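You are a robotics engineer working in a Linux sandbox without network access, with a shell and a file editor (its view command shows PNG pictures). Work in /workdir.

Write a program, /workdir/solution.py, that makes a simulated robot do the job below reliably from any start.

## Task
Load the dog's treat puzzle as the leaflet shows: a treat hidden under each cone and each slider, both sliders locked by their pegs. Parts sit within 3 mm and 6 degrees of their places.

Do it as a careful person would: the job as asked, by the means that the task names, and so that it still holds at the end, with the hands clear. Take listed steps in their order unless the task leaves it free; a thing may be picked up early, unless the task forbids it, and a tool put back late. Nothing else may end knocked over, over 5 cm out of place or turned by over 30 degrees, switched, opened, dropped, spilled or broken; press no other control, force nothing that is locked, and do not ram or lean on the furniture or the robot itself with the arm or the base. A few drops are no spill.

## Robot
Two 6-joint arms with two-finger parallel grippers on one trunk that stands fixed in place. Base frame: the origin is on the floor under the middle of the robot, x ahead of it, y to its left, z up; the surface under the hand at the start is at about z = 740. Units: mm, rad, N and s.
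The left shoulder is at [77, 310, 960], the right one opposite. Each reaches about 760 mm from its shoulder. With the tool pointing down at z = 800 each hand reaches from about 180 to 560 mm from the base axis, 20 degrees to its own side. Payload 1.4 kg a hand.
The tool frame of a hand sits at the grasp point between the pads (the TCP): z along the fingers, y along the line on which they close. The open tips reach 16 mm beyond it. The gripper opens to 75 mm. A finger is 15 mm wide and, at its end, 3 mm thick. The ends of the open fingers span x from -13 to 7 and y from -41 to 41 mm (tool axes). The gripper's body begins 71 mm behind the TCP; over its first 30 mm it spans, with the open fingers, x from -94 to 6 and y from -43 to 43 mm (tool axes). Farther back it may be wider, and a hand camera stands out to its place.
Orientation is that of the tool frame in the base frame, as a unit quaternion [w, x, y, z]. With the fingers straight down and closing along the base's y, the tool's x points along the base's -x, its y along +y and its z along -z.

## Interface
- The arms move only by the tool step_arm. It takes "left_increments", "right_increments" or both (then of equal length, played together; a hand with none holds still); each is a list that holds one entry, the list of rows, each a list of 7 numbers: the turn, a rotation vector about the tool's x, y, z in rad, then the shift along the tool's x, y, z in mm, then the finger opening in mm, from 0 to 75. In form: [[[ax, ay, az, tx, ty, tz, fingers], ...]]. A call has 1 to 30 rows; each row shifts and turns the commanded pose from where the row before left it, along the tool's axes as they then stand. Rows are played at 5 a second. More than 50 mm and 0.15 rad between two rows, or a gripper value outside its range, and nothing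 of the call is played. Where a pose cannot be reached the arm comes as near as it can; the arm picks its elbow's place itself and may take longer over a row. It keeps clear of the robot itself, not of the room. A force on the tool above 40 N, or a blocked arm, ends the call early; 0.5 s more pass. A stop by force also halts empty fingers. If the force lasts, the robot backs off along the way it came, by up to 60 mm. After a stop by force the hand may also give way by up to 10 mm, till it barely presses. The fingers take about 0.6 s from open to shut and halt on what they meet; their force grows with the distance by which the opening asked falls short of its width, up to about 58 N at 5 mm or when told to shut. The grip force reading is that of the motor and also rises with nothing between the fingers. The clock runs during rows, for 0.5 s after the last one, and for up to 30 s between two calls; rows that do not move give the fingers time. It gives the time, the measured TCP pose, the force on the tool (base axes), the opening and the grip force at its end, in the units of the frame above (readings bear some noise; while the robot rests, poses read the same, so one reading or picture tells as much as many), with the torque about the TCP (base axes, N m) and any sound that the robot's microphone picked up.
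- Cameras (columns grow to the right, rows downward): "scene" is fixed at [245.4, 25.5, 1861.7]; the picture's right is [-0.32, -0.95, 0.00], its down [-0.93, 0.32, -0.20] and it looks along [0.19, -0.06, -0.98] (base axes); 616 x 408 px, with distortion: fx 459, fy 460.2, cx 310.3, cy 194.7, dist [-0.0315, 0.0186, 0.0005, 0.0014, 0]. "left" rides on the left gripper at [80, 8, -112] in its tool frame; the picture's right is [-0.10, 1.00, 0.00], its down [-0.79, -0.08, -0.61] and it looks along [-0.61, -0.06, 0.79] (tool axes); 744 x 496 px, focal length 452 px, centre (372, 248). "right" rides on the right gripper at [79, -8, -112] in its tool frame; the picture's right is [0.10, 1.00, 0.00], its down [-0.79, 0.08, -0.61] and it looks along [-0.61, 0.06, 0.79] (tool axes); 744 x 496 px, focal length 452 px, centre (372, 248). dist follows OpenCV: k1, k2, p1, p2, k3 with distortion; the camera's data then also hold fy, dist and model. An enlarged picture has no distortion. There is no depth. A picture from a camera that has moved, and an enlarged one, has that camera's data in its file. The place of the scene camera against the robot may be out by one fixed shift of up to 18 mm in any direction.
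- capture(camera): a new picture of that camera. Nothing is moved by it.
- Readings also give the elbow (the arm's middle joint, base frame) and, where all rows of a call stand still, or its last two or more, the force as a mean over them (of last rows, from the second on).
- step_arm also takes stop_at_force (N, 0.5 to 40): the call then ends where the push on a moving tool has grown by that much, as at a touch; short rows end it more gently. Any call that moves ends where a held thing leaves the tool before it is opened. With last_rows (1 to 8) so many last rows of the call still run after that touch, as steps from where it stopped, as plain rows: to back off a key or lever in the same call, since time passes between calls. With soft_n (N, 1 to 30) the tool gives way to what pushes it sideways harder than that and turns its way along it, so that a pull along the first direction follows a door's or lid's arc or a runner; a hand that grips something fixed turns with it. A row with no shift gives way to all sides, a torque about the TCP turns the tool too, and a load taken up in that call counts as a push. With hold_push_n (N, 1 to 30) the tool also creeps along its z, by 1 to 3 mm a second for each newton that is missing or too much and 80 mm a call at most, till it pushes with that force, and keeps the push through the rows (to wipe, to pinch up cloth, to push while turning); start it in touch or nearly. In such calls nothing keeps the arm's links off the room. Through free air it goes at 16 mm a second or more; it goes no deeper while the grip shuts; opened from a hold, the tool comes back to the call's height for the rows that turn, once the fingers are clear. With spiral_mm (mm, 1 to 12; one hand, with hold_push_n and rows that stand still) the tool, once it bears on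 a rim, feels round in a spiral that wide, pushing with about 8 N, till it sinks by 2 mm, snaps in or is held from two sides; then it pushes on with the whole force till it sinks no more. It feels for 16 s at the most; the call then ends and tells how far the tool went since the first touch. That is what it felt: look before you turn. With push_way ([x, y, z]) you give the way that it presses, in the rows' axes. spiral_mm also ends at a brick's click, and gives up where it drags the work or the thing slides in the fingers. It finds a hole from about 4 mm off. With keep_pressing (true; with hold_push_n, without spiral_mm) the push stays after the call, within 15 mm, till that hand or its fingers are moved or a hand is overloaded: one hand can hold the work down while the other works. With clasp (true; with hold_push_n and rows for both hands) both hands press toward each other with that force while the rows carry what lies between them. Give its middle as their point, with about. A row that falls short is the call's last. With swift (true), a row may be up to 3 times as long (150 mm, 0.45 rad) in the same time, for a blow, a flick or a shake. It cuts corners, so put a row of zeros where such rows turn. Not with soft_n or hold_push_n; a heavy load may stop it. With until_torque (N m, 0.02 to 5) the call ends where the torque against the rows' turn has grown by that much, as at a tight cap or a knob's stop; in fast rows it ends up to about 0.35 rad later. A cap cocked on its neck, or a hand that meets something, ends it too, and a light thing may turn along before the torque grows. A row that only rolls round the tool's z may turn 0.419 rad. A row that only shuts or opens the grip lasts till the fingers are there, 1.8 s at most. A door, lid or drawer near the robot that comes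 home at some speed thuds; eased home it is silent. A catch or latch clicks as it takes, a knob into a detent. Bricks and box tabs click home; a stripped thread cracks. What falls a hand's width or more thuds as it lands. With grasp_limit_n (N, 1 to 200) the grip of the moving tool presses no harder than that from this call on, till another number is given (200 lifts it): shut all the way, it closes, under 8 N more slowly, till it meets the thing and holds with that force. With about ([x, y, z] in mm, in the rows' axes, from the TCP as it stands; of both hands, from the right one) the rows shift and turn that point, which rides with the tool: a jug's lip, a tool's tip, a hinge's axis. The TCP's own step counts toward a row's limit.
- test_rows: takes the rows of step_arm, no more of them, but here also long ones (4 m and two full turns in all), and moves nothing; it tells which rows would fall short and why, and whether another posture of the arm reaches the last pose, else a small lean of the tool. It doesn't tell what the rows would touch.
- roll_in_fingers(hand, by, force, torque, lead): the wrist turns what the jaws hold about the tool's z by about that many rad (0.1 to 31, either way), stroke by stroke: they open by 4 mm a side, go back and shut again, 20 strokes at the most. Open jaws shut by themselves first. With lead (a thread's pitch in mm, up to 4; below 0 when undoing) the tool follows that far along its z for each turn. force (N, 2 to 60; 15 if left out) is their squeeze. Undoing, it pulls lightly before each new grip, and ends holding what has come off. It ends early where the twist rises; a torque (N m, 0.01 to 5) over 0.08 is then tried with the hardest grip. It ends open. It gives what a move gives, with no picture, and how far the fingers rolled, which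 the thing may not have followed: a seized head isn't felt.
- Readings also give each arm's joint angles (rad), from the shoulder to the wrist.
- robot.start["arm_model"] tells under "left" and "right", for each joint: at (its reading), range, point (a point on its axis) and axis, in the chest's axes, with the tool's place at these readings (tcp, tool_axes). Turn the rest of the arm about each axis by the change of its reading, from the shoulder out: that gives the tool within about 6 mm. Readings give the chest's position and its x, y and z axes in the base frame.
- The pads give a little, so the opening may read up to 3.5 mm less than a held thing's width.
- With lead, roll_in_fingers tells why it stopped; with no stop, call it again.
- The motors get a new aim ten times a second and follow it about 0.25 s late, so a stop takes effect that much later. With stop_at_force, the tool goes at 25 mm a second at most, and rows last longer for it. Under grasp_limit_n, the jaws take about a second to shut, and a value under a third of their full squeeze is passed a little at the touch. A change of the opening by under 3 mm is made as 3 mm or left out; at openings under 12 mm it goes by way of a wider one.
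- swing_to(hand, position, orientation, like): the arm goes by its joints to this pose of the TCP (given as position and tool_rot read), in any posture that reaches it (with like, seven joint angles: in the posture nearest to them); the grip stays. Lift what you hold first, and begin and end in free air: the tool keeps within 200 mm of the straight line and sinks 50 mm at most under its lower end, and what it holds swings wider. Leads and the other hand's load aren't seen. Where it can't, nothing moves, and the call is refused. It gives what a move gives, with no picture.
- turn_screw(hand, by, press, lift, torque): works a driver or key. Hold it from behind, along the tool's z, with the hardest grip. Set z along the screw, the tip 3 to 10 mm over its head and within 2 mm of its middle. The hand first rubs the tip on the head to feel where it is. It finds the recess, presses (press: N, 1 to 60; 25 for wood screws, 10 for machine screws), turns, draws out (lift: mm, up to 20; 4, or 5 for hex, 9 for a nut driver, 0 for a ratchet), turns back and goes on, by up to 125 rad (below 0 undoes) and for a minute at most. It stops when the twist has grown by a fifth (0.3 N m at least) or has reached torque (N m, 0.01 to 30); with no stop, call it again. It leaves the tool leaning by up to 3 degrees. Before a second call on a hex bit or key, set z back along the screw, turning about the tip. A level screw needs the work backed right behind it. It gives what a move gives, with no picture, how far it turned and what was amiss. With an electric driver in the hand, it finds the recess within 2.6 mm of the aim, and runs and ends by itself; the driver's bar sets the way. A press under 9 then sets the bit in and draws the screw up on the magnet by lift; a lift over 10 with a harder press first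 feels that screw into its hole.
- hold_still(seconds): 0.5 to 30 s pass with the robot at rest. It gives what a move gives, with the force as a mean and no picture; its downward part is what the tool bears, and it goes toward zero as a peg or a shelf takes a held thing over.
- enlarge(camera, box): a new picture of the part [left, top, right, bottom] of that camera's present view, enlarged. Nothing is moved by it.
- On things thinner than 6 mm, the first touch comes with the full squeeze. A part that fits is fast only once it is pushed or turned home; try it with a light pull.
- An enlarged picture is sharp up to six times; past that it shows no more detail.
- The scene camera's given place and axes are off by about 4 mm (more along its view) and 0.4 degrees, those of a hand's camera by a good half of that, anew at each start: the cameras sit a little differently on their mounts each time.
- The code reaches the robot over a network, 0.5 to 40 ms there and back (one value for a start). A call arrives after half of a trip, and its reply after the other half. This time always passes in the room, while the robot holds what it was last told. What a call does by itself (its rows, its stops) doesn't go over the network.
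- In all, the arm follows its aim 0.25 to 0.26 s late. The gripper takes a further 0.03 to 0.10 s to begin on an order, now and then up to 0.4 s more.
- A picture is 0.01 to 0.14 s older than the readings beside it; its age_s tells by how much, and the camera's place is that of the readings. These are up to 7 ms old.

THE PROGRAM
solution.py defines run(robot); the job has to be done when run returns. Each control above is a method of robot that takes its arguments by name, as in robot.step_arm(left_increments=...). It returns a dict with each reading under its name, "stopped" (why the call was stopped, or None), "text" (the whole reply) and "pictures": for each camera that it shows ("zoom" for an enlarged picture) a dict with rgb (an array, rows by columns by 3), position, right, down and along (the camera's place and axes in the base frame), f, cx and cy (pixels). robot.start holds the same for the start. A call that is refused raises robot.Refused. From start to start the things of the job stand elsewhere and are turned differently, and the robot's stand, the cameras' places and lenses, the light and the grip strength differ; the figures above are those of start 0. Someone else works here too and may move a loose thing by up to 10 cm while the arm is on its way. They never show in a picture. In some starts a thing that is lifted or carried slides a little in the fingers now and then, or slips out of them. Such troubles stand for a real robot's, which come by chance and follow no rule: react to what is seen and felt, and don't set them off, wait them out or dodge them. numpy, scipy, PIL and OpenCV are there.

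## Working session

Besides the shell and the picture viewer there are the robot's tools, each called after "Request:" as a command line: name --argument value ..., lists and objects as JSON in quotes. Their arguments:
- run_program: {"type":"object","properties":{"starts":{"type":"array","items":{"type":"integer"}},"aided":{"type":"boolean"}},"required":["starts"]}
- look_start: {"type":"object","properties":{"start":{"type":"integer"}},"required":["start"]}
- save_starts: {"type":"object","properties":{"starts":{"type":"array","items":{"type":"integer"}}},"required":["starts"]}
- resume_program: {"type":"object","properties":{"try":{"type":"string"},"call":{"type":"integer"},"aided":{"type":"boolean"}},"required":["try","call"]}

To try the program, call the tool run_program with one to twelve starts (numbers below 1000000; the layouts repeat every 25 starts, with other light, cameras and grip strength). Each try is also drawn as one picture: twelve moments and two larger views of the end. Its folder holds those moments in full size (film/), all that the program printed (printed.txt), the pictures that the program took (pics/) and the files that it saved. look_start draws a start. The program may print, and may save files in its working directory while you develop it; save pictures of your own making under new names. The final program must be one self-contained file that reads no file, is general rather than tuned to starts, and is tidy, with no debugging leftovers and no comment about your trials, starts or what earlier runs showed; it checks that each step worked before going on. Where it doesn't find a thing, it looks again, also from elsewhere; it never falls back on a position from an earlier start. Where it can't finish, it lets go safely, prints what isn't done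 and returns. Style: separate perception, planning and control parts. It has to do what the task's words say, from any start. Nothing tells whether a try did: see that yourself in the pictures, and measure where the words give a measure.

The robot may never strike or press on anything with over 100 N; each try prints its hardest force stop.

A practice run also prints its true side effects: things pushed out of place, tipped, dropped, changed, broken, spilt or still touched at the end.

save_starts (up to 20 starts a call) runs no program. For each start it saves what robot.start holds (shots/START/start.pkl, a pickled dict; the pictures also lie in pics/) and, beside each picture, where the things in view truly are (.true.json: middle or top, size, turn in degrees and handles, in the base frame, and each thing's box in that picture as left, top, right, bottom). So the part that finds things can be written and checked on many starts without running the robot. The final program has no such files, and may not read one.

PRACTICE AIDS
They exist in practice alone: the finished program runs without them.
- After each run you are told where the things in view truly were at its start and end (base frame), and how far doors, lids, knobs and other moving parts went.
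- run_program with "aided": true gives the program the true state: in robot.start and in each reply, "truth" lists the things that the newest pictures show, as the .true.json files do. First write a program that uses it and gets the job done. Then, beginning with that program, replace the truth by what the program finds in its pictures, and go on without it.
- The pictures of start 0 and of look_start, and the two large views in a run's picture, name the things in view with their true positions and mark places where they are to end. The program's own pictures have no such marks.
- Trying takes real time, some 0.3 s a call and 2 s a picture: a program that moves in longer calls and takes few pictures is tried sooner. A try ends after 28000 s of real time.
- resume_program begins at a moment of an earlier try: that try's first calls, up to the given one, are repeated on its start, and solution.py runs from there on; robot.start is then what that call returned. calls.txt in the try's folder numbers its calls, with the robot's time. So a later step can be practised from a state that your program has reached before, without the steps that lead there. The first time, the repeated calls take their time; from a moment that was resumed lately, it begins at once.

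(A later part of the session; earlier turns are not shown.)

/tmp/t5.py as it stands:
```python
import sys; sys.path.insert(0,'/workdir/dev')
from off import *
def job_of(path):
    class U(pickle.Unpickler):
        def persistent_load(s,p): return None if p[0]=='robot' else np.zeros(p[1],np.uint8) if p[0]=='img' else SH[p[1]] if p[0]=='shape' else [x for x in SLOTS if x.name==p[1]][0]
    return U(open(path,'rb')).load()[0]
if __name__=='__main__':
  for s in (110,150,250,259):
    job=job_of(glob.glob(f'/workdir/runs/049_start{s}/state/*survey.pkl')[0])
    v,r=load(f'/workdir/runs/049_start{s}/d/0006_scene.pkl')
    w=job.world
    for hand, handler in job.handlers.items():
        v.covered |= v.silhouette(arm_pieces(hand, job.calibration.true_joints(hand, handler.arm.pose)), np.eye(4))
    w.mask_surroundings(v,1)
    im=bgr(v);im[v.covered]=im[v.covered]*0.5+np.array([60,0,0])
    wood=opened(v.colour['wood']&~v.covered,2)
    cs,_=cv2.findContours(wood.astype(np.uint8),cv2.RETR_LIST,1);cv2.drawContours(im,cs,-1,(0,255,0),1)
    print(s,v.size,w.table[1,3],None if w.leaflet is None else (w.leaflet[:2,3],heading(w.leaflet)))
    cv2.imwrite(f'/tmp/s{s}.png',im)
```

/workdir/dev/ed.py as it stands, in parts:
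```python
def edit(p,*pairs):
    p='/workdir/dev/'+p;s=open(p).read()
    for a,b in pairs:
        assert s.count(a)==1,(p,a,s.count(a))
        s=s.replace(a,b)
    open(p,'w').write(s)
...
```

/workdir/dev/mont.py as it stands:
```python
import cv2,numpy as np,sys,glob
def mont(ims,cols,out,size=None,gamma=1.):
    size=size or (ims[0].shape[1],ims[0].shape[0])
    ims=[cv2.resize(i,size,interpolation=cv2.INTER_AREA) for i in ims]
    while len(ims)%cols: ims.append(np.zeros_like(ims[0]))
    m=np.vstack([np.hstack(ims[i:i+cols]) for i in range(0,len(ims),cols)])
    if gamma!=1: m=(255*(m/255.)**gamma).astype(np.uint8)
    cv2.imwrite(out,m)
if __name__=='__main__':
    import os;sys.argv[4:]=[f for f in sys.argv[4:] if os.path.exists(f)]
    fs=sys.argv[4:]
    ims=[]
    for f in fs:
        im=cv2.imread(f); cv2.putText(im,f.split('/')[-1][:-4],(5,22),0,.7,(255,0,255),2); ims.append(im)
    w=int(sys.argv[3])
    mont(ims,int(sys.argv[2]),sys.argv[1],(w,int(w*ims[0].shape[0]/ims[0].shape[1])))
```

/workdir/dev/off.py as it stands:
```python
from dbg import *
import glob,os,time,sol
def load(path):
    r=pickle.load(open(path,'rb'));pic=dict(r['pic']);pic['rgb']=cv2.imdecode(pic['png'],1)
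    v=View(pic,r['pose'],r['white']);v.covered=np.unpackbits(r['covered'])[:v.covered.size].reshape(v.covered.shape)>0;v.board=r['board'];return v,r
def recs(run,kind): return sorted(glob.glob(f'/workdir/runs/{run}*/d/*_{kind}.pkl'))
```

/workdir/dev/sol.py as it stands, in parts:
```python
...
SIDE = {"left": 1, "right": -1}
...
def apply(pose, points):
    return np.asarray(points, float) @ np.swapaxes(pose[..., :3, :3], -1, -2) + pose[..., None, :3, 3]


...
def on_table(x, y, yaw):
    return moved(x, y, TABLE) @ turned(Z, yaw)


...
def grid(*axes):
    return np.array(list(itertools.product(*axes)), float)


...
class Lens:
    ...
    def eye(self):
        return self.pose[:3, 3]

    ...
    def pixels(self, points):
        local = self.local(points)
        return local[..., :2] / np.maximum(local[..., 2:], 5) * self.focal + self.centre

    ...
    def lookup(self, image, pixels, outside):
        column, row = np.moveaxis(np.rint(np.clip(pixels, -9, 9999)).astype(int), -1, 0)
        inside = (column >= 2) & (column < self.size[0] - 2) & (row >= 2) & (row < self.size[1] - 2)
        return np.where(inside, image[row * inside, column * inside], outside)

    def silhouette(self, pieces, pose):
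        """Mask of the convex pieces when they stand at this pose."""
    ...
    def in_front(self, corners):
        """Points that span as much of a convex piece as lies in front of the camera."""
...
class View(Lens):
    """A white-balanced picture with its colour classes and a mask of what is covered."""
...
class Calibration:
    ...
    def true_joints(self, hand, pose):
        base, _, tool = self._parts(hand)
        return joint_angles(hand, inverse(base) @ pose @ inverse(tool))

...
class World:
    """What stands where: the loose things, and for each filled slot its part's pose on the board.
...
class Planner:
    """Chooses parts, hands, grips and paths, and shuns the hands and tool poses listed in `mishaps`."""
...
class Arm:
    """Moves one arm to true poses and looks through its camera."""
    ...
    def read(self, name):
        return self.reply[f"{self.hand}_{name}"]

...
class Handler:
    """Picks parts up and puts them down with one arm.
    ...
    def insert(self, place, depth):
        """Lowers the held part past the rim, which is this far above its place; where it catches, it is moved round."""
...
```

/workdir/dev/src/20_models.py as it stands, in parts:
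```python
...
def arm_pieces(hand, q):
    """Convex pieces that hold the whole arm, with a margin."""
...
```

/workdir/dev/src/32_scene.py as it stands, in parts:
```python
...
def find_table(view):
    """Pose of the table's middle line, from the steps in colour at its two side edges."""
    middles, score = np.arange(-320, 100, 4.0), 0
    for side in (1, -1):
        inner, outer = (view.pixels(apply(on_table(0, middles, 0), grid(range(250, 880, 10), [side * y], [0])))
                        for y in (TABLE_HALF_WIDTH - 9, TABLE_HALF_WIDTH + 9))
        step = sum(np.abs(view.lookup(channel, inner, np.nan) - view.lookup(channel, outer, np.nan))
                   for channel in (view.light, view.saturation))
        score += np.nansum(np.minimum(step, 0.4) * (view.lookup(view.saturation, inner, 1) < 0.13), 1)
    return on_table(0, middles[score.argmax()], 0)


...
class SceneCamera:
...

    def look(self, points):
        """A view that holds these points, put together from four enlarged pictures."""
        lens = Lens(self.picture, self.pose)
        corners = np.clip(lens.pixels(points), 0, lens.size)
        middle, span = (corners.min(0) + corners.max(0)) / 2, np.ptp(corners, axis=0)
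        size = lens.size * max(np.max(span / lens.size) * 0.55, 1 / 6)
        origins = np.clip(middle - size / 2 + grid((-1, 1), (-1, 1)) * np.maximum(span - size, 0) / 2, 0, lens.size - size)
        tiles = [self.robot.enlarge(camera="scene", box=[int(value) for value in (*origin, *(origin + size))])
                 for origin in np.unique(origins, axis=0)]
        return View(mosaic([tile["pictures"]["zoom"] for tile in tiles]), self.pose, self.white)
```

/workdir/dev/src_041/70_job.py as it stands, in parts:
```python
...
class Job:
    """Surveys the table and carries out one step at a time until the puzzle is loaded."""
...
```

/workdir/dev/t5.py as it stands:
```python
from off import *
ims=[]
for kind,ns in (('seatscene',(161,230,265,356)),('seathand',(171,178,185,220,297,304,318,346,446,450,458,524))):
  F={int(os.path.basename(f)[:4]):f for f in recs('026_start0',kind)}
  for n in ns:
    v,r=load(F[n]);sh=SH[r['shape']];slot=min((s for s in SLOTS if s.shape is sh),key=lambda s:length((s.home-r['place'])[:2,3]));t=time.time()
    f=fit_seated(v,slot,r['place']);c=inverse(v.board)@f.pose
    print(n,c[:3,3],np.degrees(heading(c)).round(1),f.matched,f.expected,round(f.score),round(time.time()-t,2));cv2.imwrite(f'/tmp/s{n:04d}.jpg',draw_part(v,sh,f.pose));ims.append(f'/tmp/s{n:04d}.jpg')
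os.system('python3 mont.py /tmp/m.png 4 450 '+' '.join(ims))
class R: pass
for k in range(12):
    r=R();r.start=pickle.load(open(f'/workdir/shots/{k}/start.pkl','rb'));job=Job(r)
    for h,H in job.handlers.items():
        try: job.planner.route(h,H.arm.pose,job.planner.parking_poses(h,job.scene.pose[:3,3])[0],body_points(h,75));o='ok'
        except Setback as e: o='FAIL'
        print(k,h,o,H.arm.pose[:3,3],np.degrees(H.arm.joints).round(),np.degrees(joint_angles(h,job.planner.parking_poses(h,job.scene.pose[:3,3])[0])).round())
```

View /tmp/m.png

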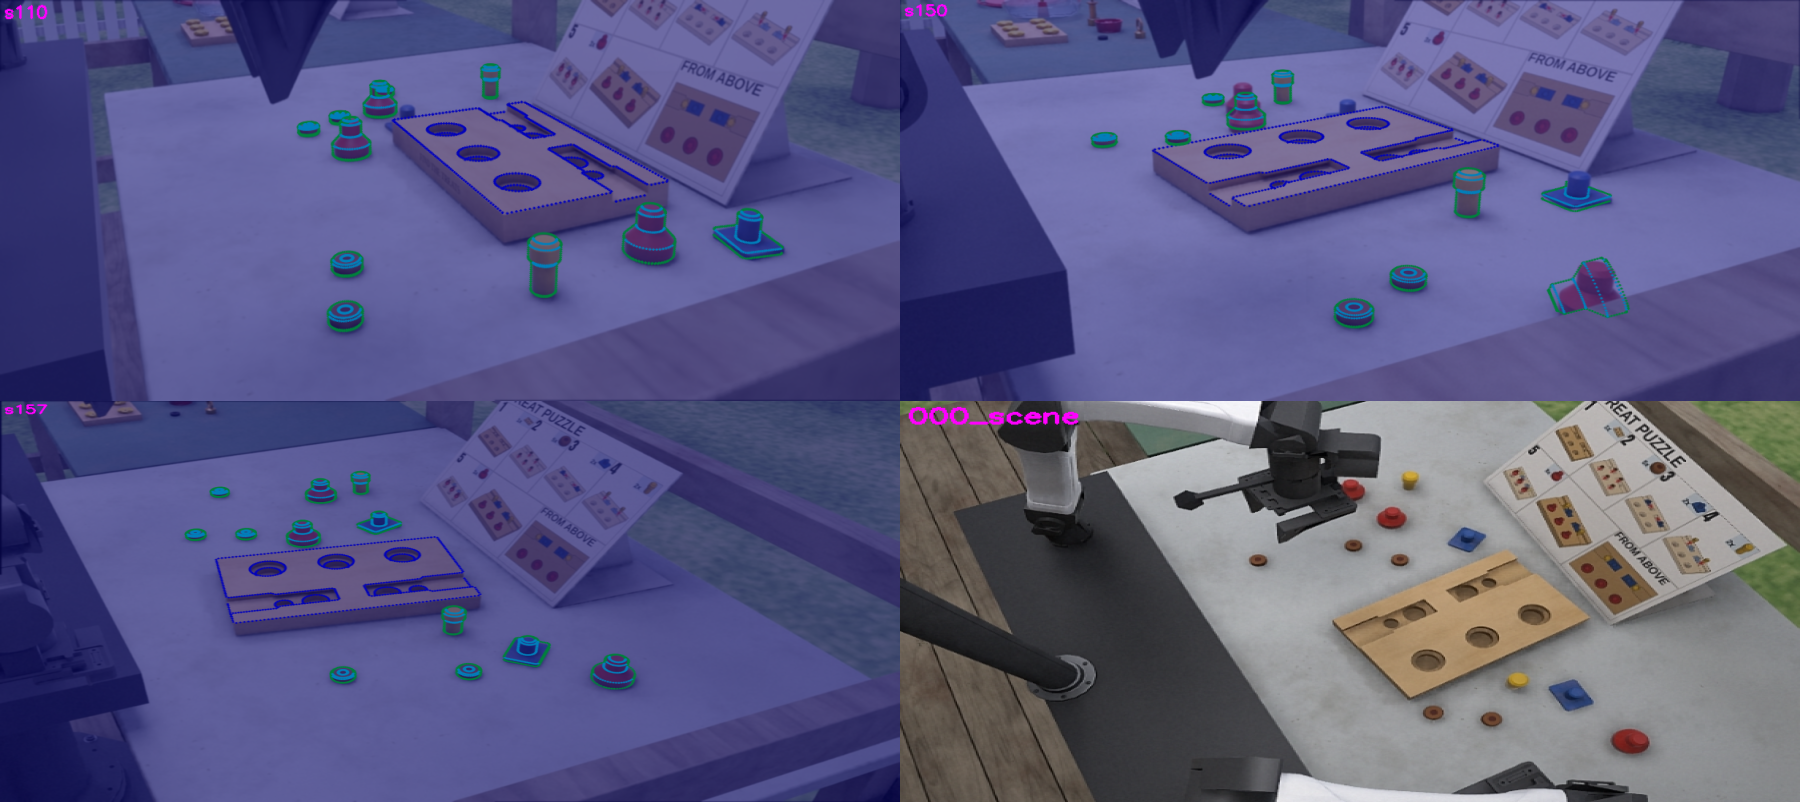

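```bash
cd /workdir/dev; cat > /tmp/t7.py <<'EOF'
exec(open('/tmp/t5.py').read().split("if __name__")[0])
v,r=load(f'/workdir/runs/049_start110/d/0006_scene.pkl')
print(cv2.__version__)
c=v.pixels(v.in_front(apply(on_table(0,-52,0),RAILING.pieces[0])))
print(c.round(), v.eye)
EOF
python3 /tmp/t7.py; grep -n "RAILING\|\.table" src/*.py | cut -c1-190
```

```text
4.12.0
[[-13299.  10794.]
 [  6619.   2446.]
 [  1735.    491.]
 [  2491.  -1457.]
 [-56499.  46178.]
 [-57034.  42100.]
 [-58052.  34347.]
 [-20138.  23037.]
 [ 72223.  46178.]
 [ 82735.  28089.]
 [ 40371.   4989.]
 [107857. -15141.]
 [ 15192.  46178.]
 [ 27929.  -1796.]
 [-21413. -28701.]
 [104421. -41315.]
 [ 29768.  -8723.]
 [ 42075. -55082.]
 [ -6083. -55082.]
 [102613. -55082.]] [ 181.6 -826.5 1097.7]
src/20_models.py:294:RAILING = Block(grid([-400, 1200], [-1200, -TABLE_HALF_WIDTH - 5], [-100, 900]))
src/32_scene.py:155:        self.table = find_table(View(self.picture, self.pose, self.white))
src/40_planning.py:25:        self.table, self.platform, self.board, self.leaflet = table, np.eye(4), None, None
src/40_planning.py:66:        view.covered |= ~over_table(self.table, view.at_height(pixels, TABLE + 20))
src/40_planning.py:81:        solids = [(PLATFORM, self.platform), (RAILING, self.table), (LEAFLET, self.leaflet),
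src/40_planning.py:93:        return over_table(self.table, spots, 40) & (self.clearance(spots[:, None]) > 45) & (spots[:, 0] < 640)
src/40_planning.py:424:        hiding = 1.0 * over_table(self.world.table, shadows, 30)
src/40_planning.py:438:        usable = over_table(self.world.table, below, 110) & (self.world.clearance(below[:, None]) > 35)
src/40_planning.py:455:        merit = np.minimum(self.world.clearance(behind), 40) * over_table(self.world.table, behind, 90).all(1)
src/70_job.py:12:        self.world = World(self.scene.table)
src/70_job.py:44:        view = self.look(apply(self.world.table, grid((TABLE_NEAR, TABLE_FAR), (-570, 570), (0, 100))))
```

```bash
cd /workdir/dev; cat > p1.py <<'EOF'
from ed import *
edit('src/32_scene.py',('''        self.table = find_table(View(self.picture, self.pose, self.white))
''','''
    def first_view(self):
        return View(self.picture, self.pose, self.white)
'''),
('grid(range(250, 880, 10), [side * y], [0])','grid(range(170, 880, 10), [side * y], [0])'),
('''        score += np.nansum(np.minimum(step, 0.4) * (view.lookup(view.saturation, inner, 1) < 0.13), 1)
''','''        score += np.nansum(np.minimum(step, 0.4) * view.lookup(bare, inner, False) * ~view.lookup(view.covered, outer, True), 1)
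'''),
('''    middles, score = np.arange(-320, 100, 4.0), 0
''','''    middles, score, bare = np.arange(-320, 100, 4.0), 0, (view.saturation < 0.13) & ~view.covered
'''))
edit('src/70_job.py',('''        self.world = World(self.scene.table)
        self.planner = Planner(self.world, self.calibration)
        self.handlers = {hand: Handler(Arm(robot, hand, self.calibration), self.world, self.planner) for hand in SIDE}
''','''        self.arms = [Arm(robot, hand, self.calibration) for hand in SIDE]
        self.world = World(find_table(self.past_arms(self.scene.first_view())))
        self.planner = Planner(self.world, self.calibration)
        self.handlers = {arm.hand: Handler(arm, self.world, self.planner) for arm in self.arms}
'''),
('''    def look(self, points):
        view = self.scene.look(points)
        for hand, handler in self.handlers.items():
            view.covered |= view.silhouette(arm_pieces(hand, self.calibration.true_joints(hand, handler.arm.pose)), np.eye(4))
        return view
''','''    def past_arms(self, view):
        """The view, with the arms marked as covered."""
        for arm in self.arms:
            view.covered |= view.silhouette(arm_pieces(arm.hand, self.calibration.true_joints(arm.hand, arm.pose)), np.eye(4))
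        return view

    def look(self, points):
        return self.past_arms(self.scene.look(points))
'''))
EOF
python3 p1.py; python3 build.py; cat > /tmp/t4.py <<'EOF'
import sys; sys.path.insert(0,'/workdir/dev')
from off import *
rows=[]
for d in sorted(glob.glob('/workdir/shots/*'),key=lambda d:int(d.split('/')[-1])):
    st=pickle.load(open(d+'/start.pkl','rb'))
    class R: start=st
    j=Job(R);s=int(d.split('/')[-1])
    rows.append((s%25,s,j.world.table[1,3]))
for l in range(12):
    r=[x for x in rows if x[0]==l];m=np.median([x[2] for x in r])
    print(l,m,[(x[1],int(x[2]-m)) for x in r if abs(x[2]-m)>20],len(r))
EOF
python3 /tmp/t4.py
```

```text
0 -104.0 [(150, -28), (250, -40)] 9
1 -108.0 [] 9
2 -160.0 [(2, 120), (202, 52)] 9
3 -60.0 [] 9
4 -156.0 [] 9
5 -108.0 [] 9
6 -148.0 [] 9
7 -196.0 [(157, 92)] 9
8 -4.0 [] 9
9 -60.0 [] 9
10 -52.0 [(310, -24)] 13
11 -156.0 [] 9
```

```bash
cd /workdir/dev; wc -l src/*.py; cat src/32_scene.py
```

```text
    34 src/00_head.py
   101 src/10_geometry.py
   329 src/20_models.py
   428 src/30_perception.py
   170 src/32_scene.py
    63 src/35_calibration.py
   490 src/40_planning.py
   128 src/50_arm.py
   354 src/60_skills.py
   210 src/70_job.py
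  2307 total
# ---------------------------------------------------------------- perception: finding things

def over_table(table, points, margin=0.0):
    x, y = points[..., 0], points[..., 1] - table[1, 3]
    return (x > TABLE_NEAR + margin) & (x < TABLE_FAR - margin) & (np.abs(y) < TABLE_HALF_WIDTH - margin)


def find_table(view):
    """Pose of the table's middle line, from the steps in colour at its two side edges."""
    middles, score, bare = np.arange(-320, 100, 4.0), 0, (view.saturation < 0.13) & ~view.covered
    for side in (1, -1):
        inner, outer = (view.pixels(apply(on_table(0, middles, 0), grid(range(170, 880, 10), [side * y], [0])))
                        for y in (TABLE_HALF_WIDTH - 9, TABLE_HALF_WIDTH + 9))
        step = sum(np.abs(view.lookup(channel, inner, np.nan) - view.lookup(channel, outer, np.nan))
                   for channel in (view.light, view.saturation))
        score += np.nansum(np.minimum(step, 0.4) * view.lookup(bare, inner, False) * ~view.lookup(view.covered, outer, True), 1)
    return on_table(0, middles[score.argmax()], 0)


def mosaic(tiles):
    """Joins enlarged pictures of one camera into a single picture."""
    focal = max(tile["f"] for tile in tiles)
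    spans = np.array([(np.array([(0, 0), tile["rgb"].shape[1::-1]]) - (tile["cx"], tile["cy"])) * focal / tile["f"]
                      for tile in tiles])
    low, high = spans[:, 0].min(0), spans[:, 1].max(0)
    canvas = np.zeros((*np.ceil(high - low).astype(int)[::-1], 3), np.uint8)
    for tile, span in zip(tiles, spans):
        scale = focal / tile["f"]
        shift = span[0] - low + (scale - 1) / 2
        cv2.warpAffine(tile["rgb"], np.array([[scale, 0, shift[0]], [0, scale, shift[1]]]), canvas.shape[1::-1],
                       canvas, cv2.INTER_LINEAR, cv2.BORDER_TRANSPARENT)
    return dict(tiles[0], rgb=canvas, f=focal, cx=-low[0], cy=-low[1])


def find_leaflet(view):
    """Pose of the middle of the leaflet's front edge, from the coloured marks printed on it."""
    x, y, yaw = grid(np.arange(540, 860, 5), np.arange(-400, 250, 5), np.radians(np.arange(-21, 22, 3))).T
    poses = on_table(x, y, yaw)
    hits = sum(view.lookup(view.colour[name], view.pixels(apply(
        poses @ turned(Y, LEAFLET_LEAN), [(0, *mark) for mark in marks])), False).sum(1)
        for name, marks in LEAFLET_MARKS.items())
    best = hits == hits.max()
    return on_table(*(np.median(values[best]) for values in (x, y, yaw))) if hits.max() >= 9 else None


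def best_silhouette(view, pieces, blob, rests):
    """Of these resting poses, the one that covers a blob best when slid over it, and the share of it that is hit."""
    rows, columns = np.nonzero(blob)
    centre, middle = np.array([columns.mean(), rows.mean()]), np.vstack(pieces).mean(0, keepdims=True)
    window = copy.copy(view)
    corners = apply(rests[0], np.vstack(pieces))
    spot = view.at_height(centre, corners[:, 2].mean())
    half = int(1.3 * length(corners - corners.mean(0)).max() * view.focal / max(view.local(spot)[2], 80)) + 2
    window.centre, window.size = view.centre - centre + half, np.array([2 * half + 1] * 2)
    low, high = np.array([columns.min(), rows.min()]), np.array([columns.max(), rows.max()])
    worth = np.pad(np.where(blob, 1, np.where(view.covered, 0, -1)).astype(np.float32), half)
    worth = worth[low[1]:high[1] + 2 * half + 1, low[0]:high[0] + 2 * half + 1]
    results = []
    for rest in rests:
        anchor = apply(rest, middle)[0]
        template = window.silhouette(pieces, moved(*view.at_height(centre, anchor[2]) - anchor) @ rest)
        _, score, _, place = cv2.minMaxLoc(cv2.matchTemplate(worth, template.astype(np.float32), cv2.TM_CCORR))
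        score *= 1 if lean(rest) < 0.1 else 0.9
        results.append((score, moved(*view.at_height(low + place, anchor[2]) - anchor) @ rest))
    pose = max(results, key=lambda result: result[0])[1]
    outline = view.silhouette(pieces, pose)
    return pose, (outline & blob).sum() / max((outline & ~view.covered).sum(), 0.5 * outline.sum(), 1)


def find_board(view, doubt):
    """The board's fit anywhere in the uncovered part of a view, or None."""
    wood = opened(view.colour["wood"] & ~view.covered, 2)
    fits = []
    for blob in sorted(blobs(wood, 3000), key=np.sum)[-2:]:
        pose, share = best_silhouette(view, BOARD.block.pieces, blob, on_table(0, 0, np.radians(np.arange(0, 180, 3))))
        if share > 0.35:
            outlined = fit_edges(view, pose, partial(match_outline, shape=BOARD.block, mask=blob), (36, 28, 20, 12, 8, 5),
                                 stiffness_of(doubt) / 4).pose
            fits += [fit_board(view, start @ turned(Z, flip), doubt) for start in (pose, outlined) for flip in (0, np.pi)]
    best = max(fits, key=lambda fit: fit.matched, default=None)
    return best if best and best.matched > 200 and best.share > 0.45 else None


def standing_poses(shape):
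    return turned(Z, np.radians(np.arange(0, 180, 6)) if shape is SLIDER else [0.0])


def leaning_poses(shape):
    leans = turned(Y, np.radians(np.arange(15, 121, 15)))[:, None] @ standing_poses(shape)[::8]
    return shape.toppled(leans.reshape(-1, 4, 4), 18)


def settled(view, shape, pose):
    """The pose moved along the line of sight until the part rests on the board or on the table."""
    ray = Thing(shape, pose).middle - view.eye
    poses = moved(*np.outer(np.arange(-40, 40, 0.5), ray / -ray[2]).T) @ pose
    points = apply(inverse(view.board) @ poses, np.vstack([shape.corners, shape.corners * (0.5, 0.5, 1)]))
    return poses[max(np.argmax(np.any(BOARD.surface(points, -1.5) > points[..., 2], 1)) - 1, 0)]


def locate(view, shape, blob):
    """The pose of the part that shows as this blob, on the table or else on the board, and how well it covers it."""
    lenient = copy.copy(view)
    others = np.any([view.colour[other.name] for other in SHAPES if other is not shape], 0)
    lenient.covered = view.covered | (view.silhouette(BOARD.block.pieces, view.board) | opened(others, 2)) & ~blob
    rests = np.concatenate([standing_poses(shape), shape.toppled(shape.fallen, 36)])
    pose, share = best_silhouette(lenient, shape.pieces, blob, raised(rests, TABLE))
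    if coverage(view, shape, pose, shown=False) < 0.6:
        return pose, share
    rests = np.concatenate([standing_poses(shape), leaning_poses(shape)])
    pose, share = best_silhouette(view, shape.pieces, blob, raised(rests, TABLE + BOARD.SEAT))
    return settled(view, shape, pose), share


def find_things(view, shape):
    """All parts of a shape that show in the uncovered part of a view."""
    things = []
    bare = (view.saturation < 0.2) & (view.light > np.percentile(view.light, 90) - 0.9)
    queue = blobs(part_mask(view, shape), 40)
    while queue:
        blob = queue.pop()
        spot = view.at_height(np.argwhere(blob).mean(0)[::-1], TABLE + shape.height / 2)
        size = 2 * shape.radius * shape.height * (view.focal / view.local(spot)[2]) ** 2
        if not 0.3 * size < blob.sum() < 8 * size:
            continue
        pose, share = locate(view, shape, blob)
        outline = grown(view.silhouette(shape.pieces, pose), 2)
        ring = grown(outline, 4) & ~outline & ~view.covered
        if share > 0.62 and ring.any() and (bare | view.colour["wood"])[ring].mean() > 0.4:
            things.append(Thing(shape, pose))
            queue += blobs(blob & ~outline, 40)
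    return things


def find_in_slot(view, slot):
    """The pose on the board of the part that sits in a slot, or None if there is none."""
    places = straight(slot.home, slot.entry, 19 if slot.shape is SLIDER else 1)
    shares = [coverage(view, slot.shape, view.board @ place) for place in places]
    if max(shares) < 0.25:
        return None
    fit = fit_seated(view, slot, places[np.argmax(shares)])
    place = inverse(view.board) @ fit.pose
    seated = slot.shape in (TREAT, SLIDER) or length((place - slot.home)[:2, 3]) < 2
    return place if seated and fit.share > max(0.68, 1.25 - coverage(view, slot.shape, fit.pose)) else None


class SceneCamera:
    """The fixed camera, whose frame (set to the table's height) serves as the world frame."""

    def __init__(self, robot):
        self.robot, self.picture = robot, robot.start["pictures"]["scene"]
        self.pose = camera_pose(self.picture)
        white = table_white(self.picture, self.pose, partial(over_table, on_table(0, -110, 0), margin=130))
        self.white = np.ones(3) if white is None else white

    def first_view(self):
        return View(self.picture, self.pose, self.white)

    def look(self, points):
        """A view that holds these points, put together from four enlarged pictures."""
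        lens = Lens(self.picture, self.pose)
        corners = np.clip(lens.pixels(points), 0, lens.size)
        middle, span = (corners.min(0) + corners.max(0)) / 2, np.ptp(corners, axis=0)
        size = lens.size * max(np.max(span / lens.size) * 0.55, 1 / 6)
        origins = np.clip(middle - size / 2 + grid((-1, 1), (-1, 1)) * np.maximum(span - size, 0) / 2, 0, lens.size - size)
        tiles = [self.robot.enlarge(camera="scene", box=[int(value) for value in (*origin, *(origin + size))])
                 for origin in np.unique(origins, axis=0)]
        return View(mosaic([tile["pictures"]["zoom"] for tile in tiles]), self.pose, self.white)
```

```bash
cd /workdir/dev; cat src/70_job.py; cat /tmp/t4.py
```

```text
# ---------------------------------------------------------------- control: the job

MOST_STEPS, MOST_SETBACKS, MOST_CORRECTIONS, MOST_SEARCHES = 100, 12, 4, 2
PATIENCE = 4


class Job:
    """Surveys the table and carries out one step at a time until the puzzle is loaded."""

    def __init__(self, robot):
        self.scene, self.calibration = SceneCamera(robot), Calibration()
        self.arms = [Arm(robot, hand, self.calibration) for hand in SIDE]
        self.world = World(find_table(self.past_arms(self.scene.first_view())))
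        self.planner = Planner(self.world, self.calibration)
        self.handlers = {arm.hand: Handler(arm, self.world, self.planner) for arm in self.arms}
        self.parked, self.calibrated, self.corrections, self.vain_searches = set(), set(), Counter(), 0
        self.working = self.reached_for = None
        self.setbacks = []

    def use(self, hand):
        self.park(but=hand)
        self.parked.discard(hand)
        self.working = self.handlers[hand]
        return self.working

    def park(self, but=None):
        """Takes the hands out of the way; one that holds a part waits low over the table."""
        for hand in sorted(set(SIDE) - self.parked - {but}):
            handler, eye = self.handlers[hand], self.scene.pose[:3, 3]
            handler.retreat()
            if handler.holds():
                handler.travel(*self.planner.waiting_poses(hand, handler.arm.pose, eye)[:12], rest=1)
            else:
                handler.travel(*self.planner.parking_poses(hand, eye), rest=1)
                self.parked.add(hand)

    def past_arms(self, view):
        """The view, with the arms marked as covered."""
        for arm in self.arms:
            view.covered |= view.silhouette(arm_pieces(arm.hand, self.calibration.true_joints(arm.hand, arm.pose)), np.eye(4))
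        return view

    def look(self, points):
        return self.past_arms(self.scene.look(points))

    def survey(self):
        self.park()
        view = self.look(apply(self.world.table, grid((TABLE_NEAR, TABLE_FAR), (-570, 570), (0, 100))))
        self.locate_board(view)
        if self.reached_for:
            self.inspect_slots()
        self.list_things(view)

    def locate_board(self, view):
        world, leaflet = self.world, find_leaflet(view)
        world.leaflet = world.leaflet if leaflet is None else leaflet
        world.mask_surroundings(view, 1)
        fit = find_board(view, [0.005, 0.005, 0.1, 15, 15, 12 if world.board is None else 0.1])
        if fit is None:
            raise Setback("the board is not to be seen")
        if world.board is None:
            view.pose = self.scene.pose = raised(self.scene.pose, TABLE - fit.pose[2, 3])
        world.board = on_table(*fit.pose[:2, 3], heading(fit.pose))

    def look_at_board(self):
        view = self.look(apply(self.world.board, BOARD.block.pieces[0] * (1.08, 1.1, 1.8)))
        view.board = fit_board(view, self.world.board, [0.002, 0.002, 0.004, 1, 1, 0.1], (6, 4, 3, 2, 2)).pose
        return view

    def inspect_slots(self):
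        """Finds which slots hold their parts, and how; what is covered or out of sight counts as unchanged."""
        world, view = self.world, self.look_at_board()
        for slot in sorted(SLOTS, key=lambda slot: slot.cover is not None):
            around = apply(view.board @ world.placed.get(slot, slot.home), circle(slot.shape.radius, slot.shape.height, 8))
            if slot.cover not in world.placed and not view.lookup(view.covered, view.pixels(around), True).any():
                world.placed[slot] = find_in_slot(view, slot)
                if world.placed[slot] is None:
                    del world.placed[slot]

    def list_things(self, view):
        """Lists the loose parts; where too few show, those known from before are taken to be still there."""
        world = self.world
        before, world.loose = world.loose, world.find_loose(view, SHAPES, 2)
        world.add([thing for thing in before if thing is not self.reached_for and world.missing(thing.shape)])
        world.hidden = view.lookup(view.covered, view.pixels(world.spots), True) | ~view.shows(world.spots)

    def calibrate(self, hand):
        """Calibrates an arm against the board, which has to stay put meanwhile."""
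        board = self.world.board
        self.calibration.forget(hand)
        self.use(hand).calibrate()
        self.world.platform = self.calibration.robot_pose
        self.survey()
        if length(apply(self.world.board, BOARD.outline) - apply(board, BOARD.outline)).max() < 3:
            self.calibrated.add(hand)

    def search(self):
        """Looks over the table with the hands' cameras until no part is missing."""
        self.vain_searches += 1
        for hand, pose in self.planner.search_views(12):
            self.use(hand).look_around(pose)
            if not any(map(self.world.missing, SHAPES)):
                self.vain_searches = 0
                break

    def correct(self, slot):
        self.corrections[slot] += 1
        if slot.shape is TREAT:
            hand, touch = self.planner.stroking(slot)
            self.use(hand).centre_treat(slot, touch)
            if slot in self.world.askew(TREAT):
                raise Setback(f"the {slot.name} is still off the middle of its well")
        else:
            hand, grip = self.planner.sliding(slot)
            self.use(hand).reach_slider(slot, grip)
            self.use(hand).slide(slot)

    def examine(self, thing):
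        """Finds exactly how a thing lies: in a well with the scene camera, elsewhere with a hand's."""
        well = self.world.well_under(thing)
        if well:
            self.park()
            thing.pose = fit_tipped(self.look_at_board(), well).pose
        else:
            hand, pose = self.planner.close_look(thing)
            self.use(hand).examine(thing, pose)

    def fetch(self, shape):
        """Brings one part of this shape on its way; those that may have fallen come first."""
        for thing in [thing for thing in self.world.loose if thing.shape is shape and self.planner.doubtful(thing)]:
            self.examine(thing)
            if thing in self.world.loose and (thing.on_board or not thing.upright):
                transfer = self.planner.retrieval(thing, self.planner.free_spots(3, thing))
                if transfer:
                    return self.carry_out(transfer)
        return self.carry_out(self.planner.next_transfer(shape))

    def carry_out(self, transfer):
        handler = self.use(transfer.hand)
        if not handler.held:
            self.reached_for = transfer.thing
            handler.pick(transfer.thing, transfer.grip, transfer.width)
        if transfer.slot:
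            handler.place(transfer.slot)
        else:
            handler.set_down(transfer.spot)

    def next_step(self):
        """What is to be done next, or None."""
        for hand, handler in self.handlers.items():
            if hand not in self.calibrated:
                return partial(self.calibrate, hand)
            if handler.holds():
                return partial(self.carry_out, self.planner.onward(hand, handler.held, handler.free_opening(handler.held.shape)))
        if any(map(self.world.missing, SHAPES)) and self.vain_searches < MOST_SEARCHES:
            return self.search
        for shape in SHAPES:
            for slot in self.world.askew(shape):
                if shape in (TREAT, SLIDER) and self.corrections[slot] < MOST_CORRECTIONS:
                    return partial(self.correct, slot)
            if self.world.vacant(shape):
                return partial(self.fetch, shape)
        return None

    def step(self):
        """Looks at the scene, unless a slip is all that has happened, and does one step; tells whether there was one."""
        self.working = None
        if len(self.setbacks) >= PATIENCE:
            self.empty_hands()
        if not (self.setbacks and isinstance(self.setbacks[-1], Slip) and any(map(Handler.holds, self.handlers.values()))):
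            self.survey()
        action = self.next_step()
        if action:
            action()
        return action is not None

    def empty_hands(self):
        """Puts down on bare table whatever is held."""
        self.park()
        for handler in filter(Handler.holds, self.handlers.values()):
            handler.let_go()
            self.setbacks = self.setbacks[-1:]

    def do(self):
        for _ in range(MOST_STEPS):
            try:
                if not self.step():
                    break
                self.setbacks = []
            except Setback as setback:
                print(f"Looking again: {setback}.")
                if self.working and not isinstance(setback, Slip):
                    self.planner.mishaps.append((self.working.hand, self.working.arm.pose))
                self.setbacks.append(setback)
                if len(self.setbacks) == MOST_SETBACKS:
                    break
        self.finish()

    def finish(self):
        """Puts down whatever is still held, clears the hands and tells what is not done."""
        for action in (self.empty_hands, self.park):
            with suppress(Setback):
                action()
        undone = [f"the {slot.name} is not in its place" for slot in SLOTS
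                  if slot not in self.world.placed or length(self.world.offset(slot)) > 3]
        print("Not done: " + "; ".join(undone) + "." if undone else "The puzzle is loaded.")


def run(robot):
    Job(robot).do()
import sys; sys.path.insert(0,'/workdir/dev')
from off import *
rows=[]
for d in sorted(glob.glob('/workdir/shots/*'),key=lambda d:int(d.split('/')[-1])):
    st=pickle.load(open(d+'/start.pkl','rb'))
    class R: start=st
    j=Job(R);s=int(d.split('/')[-1])
    rows.append((s%25,s,j.world.table[1,3]))
for l in range(12):
    r=[x for x in rows if x[0]==l];m=np.median([x[2] for x in r])
    print(l,m,[(x[1],int(x[2]-m)) for x in r if abs(x[2]-m)>20],len(r))
```

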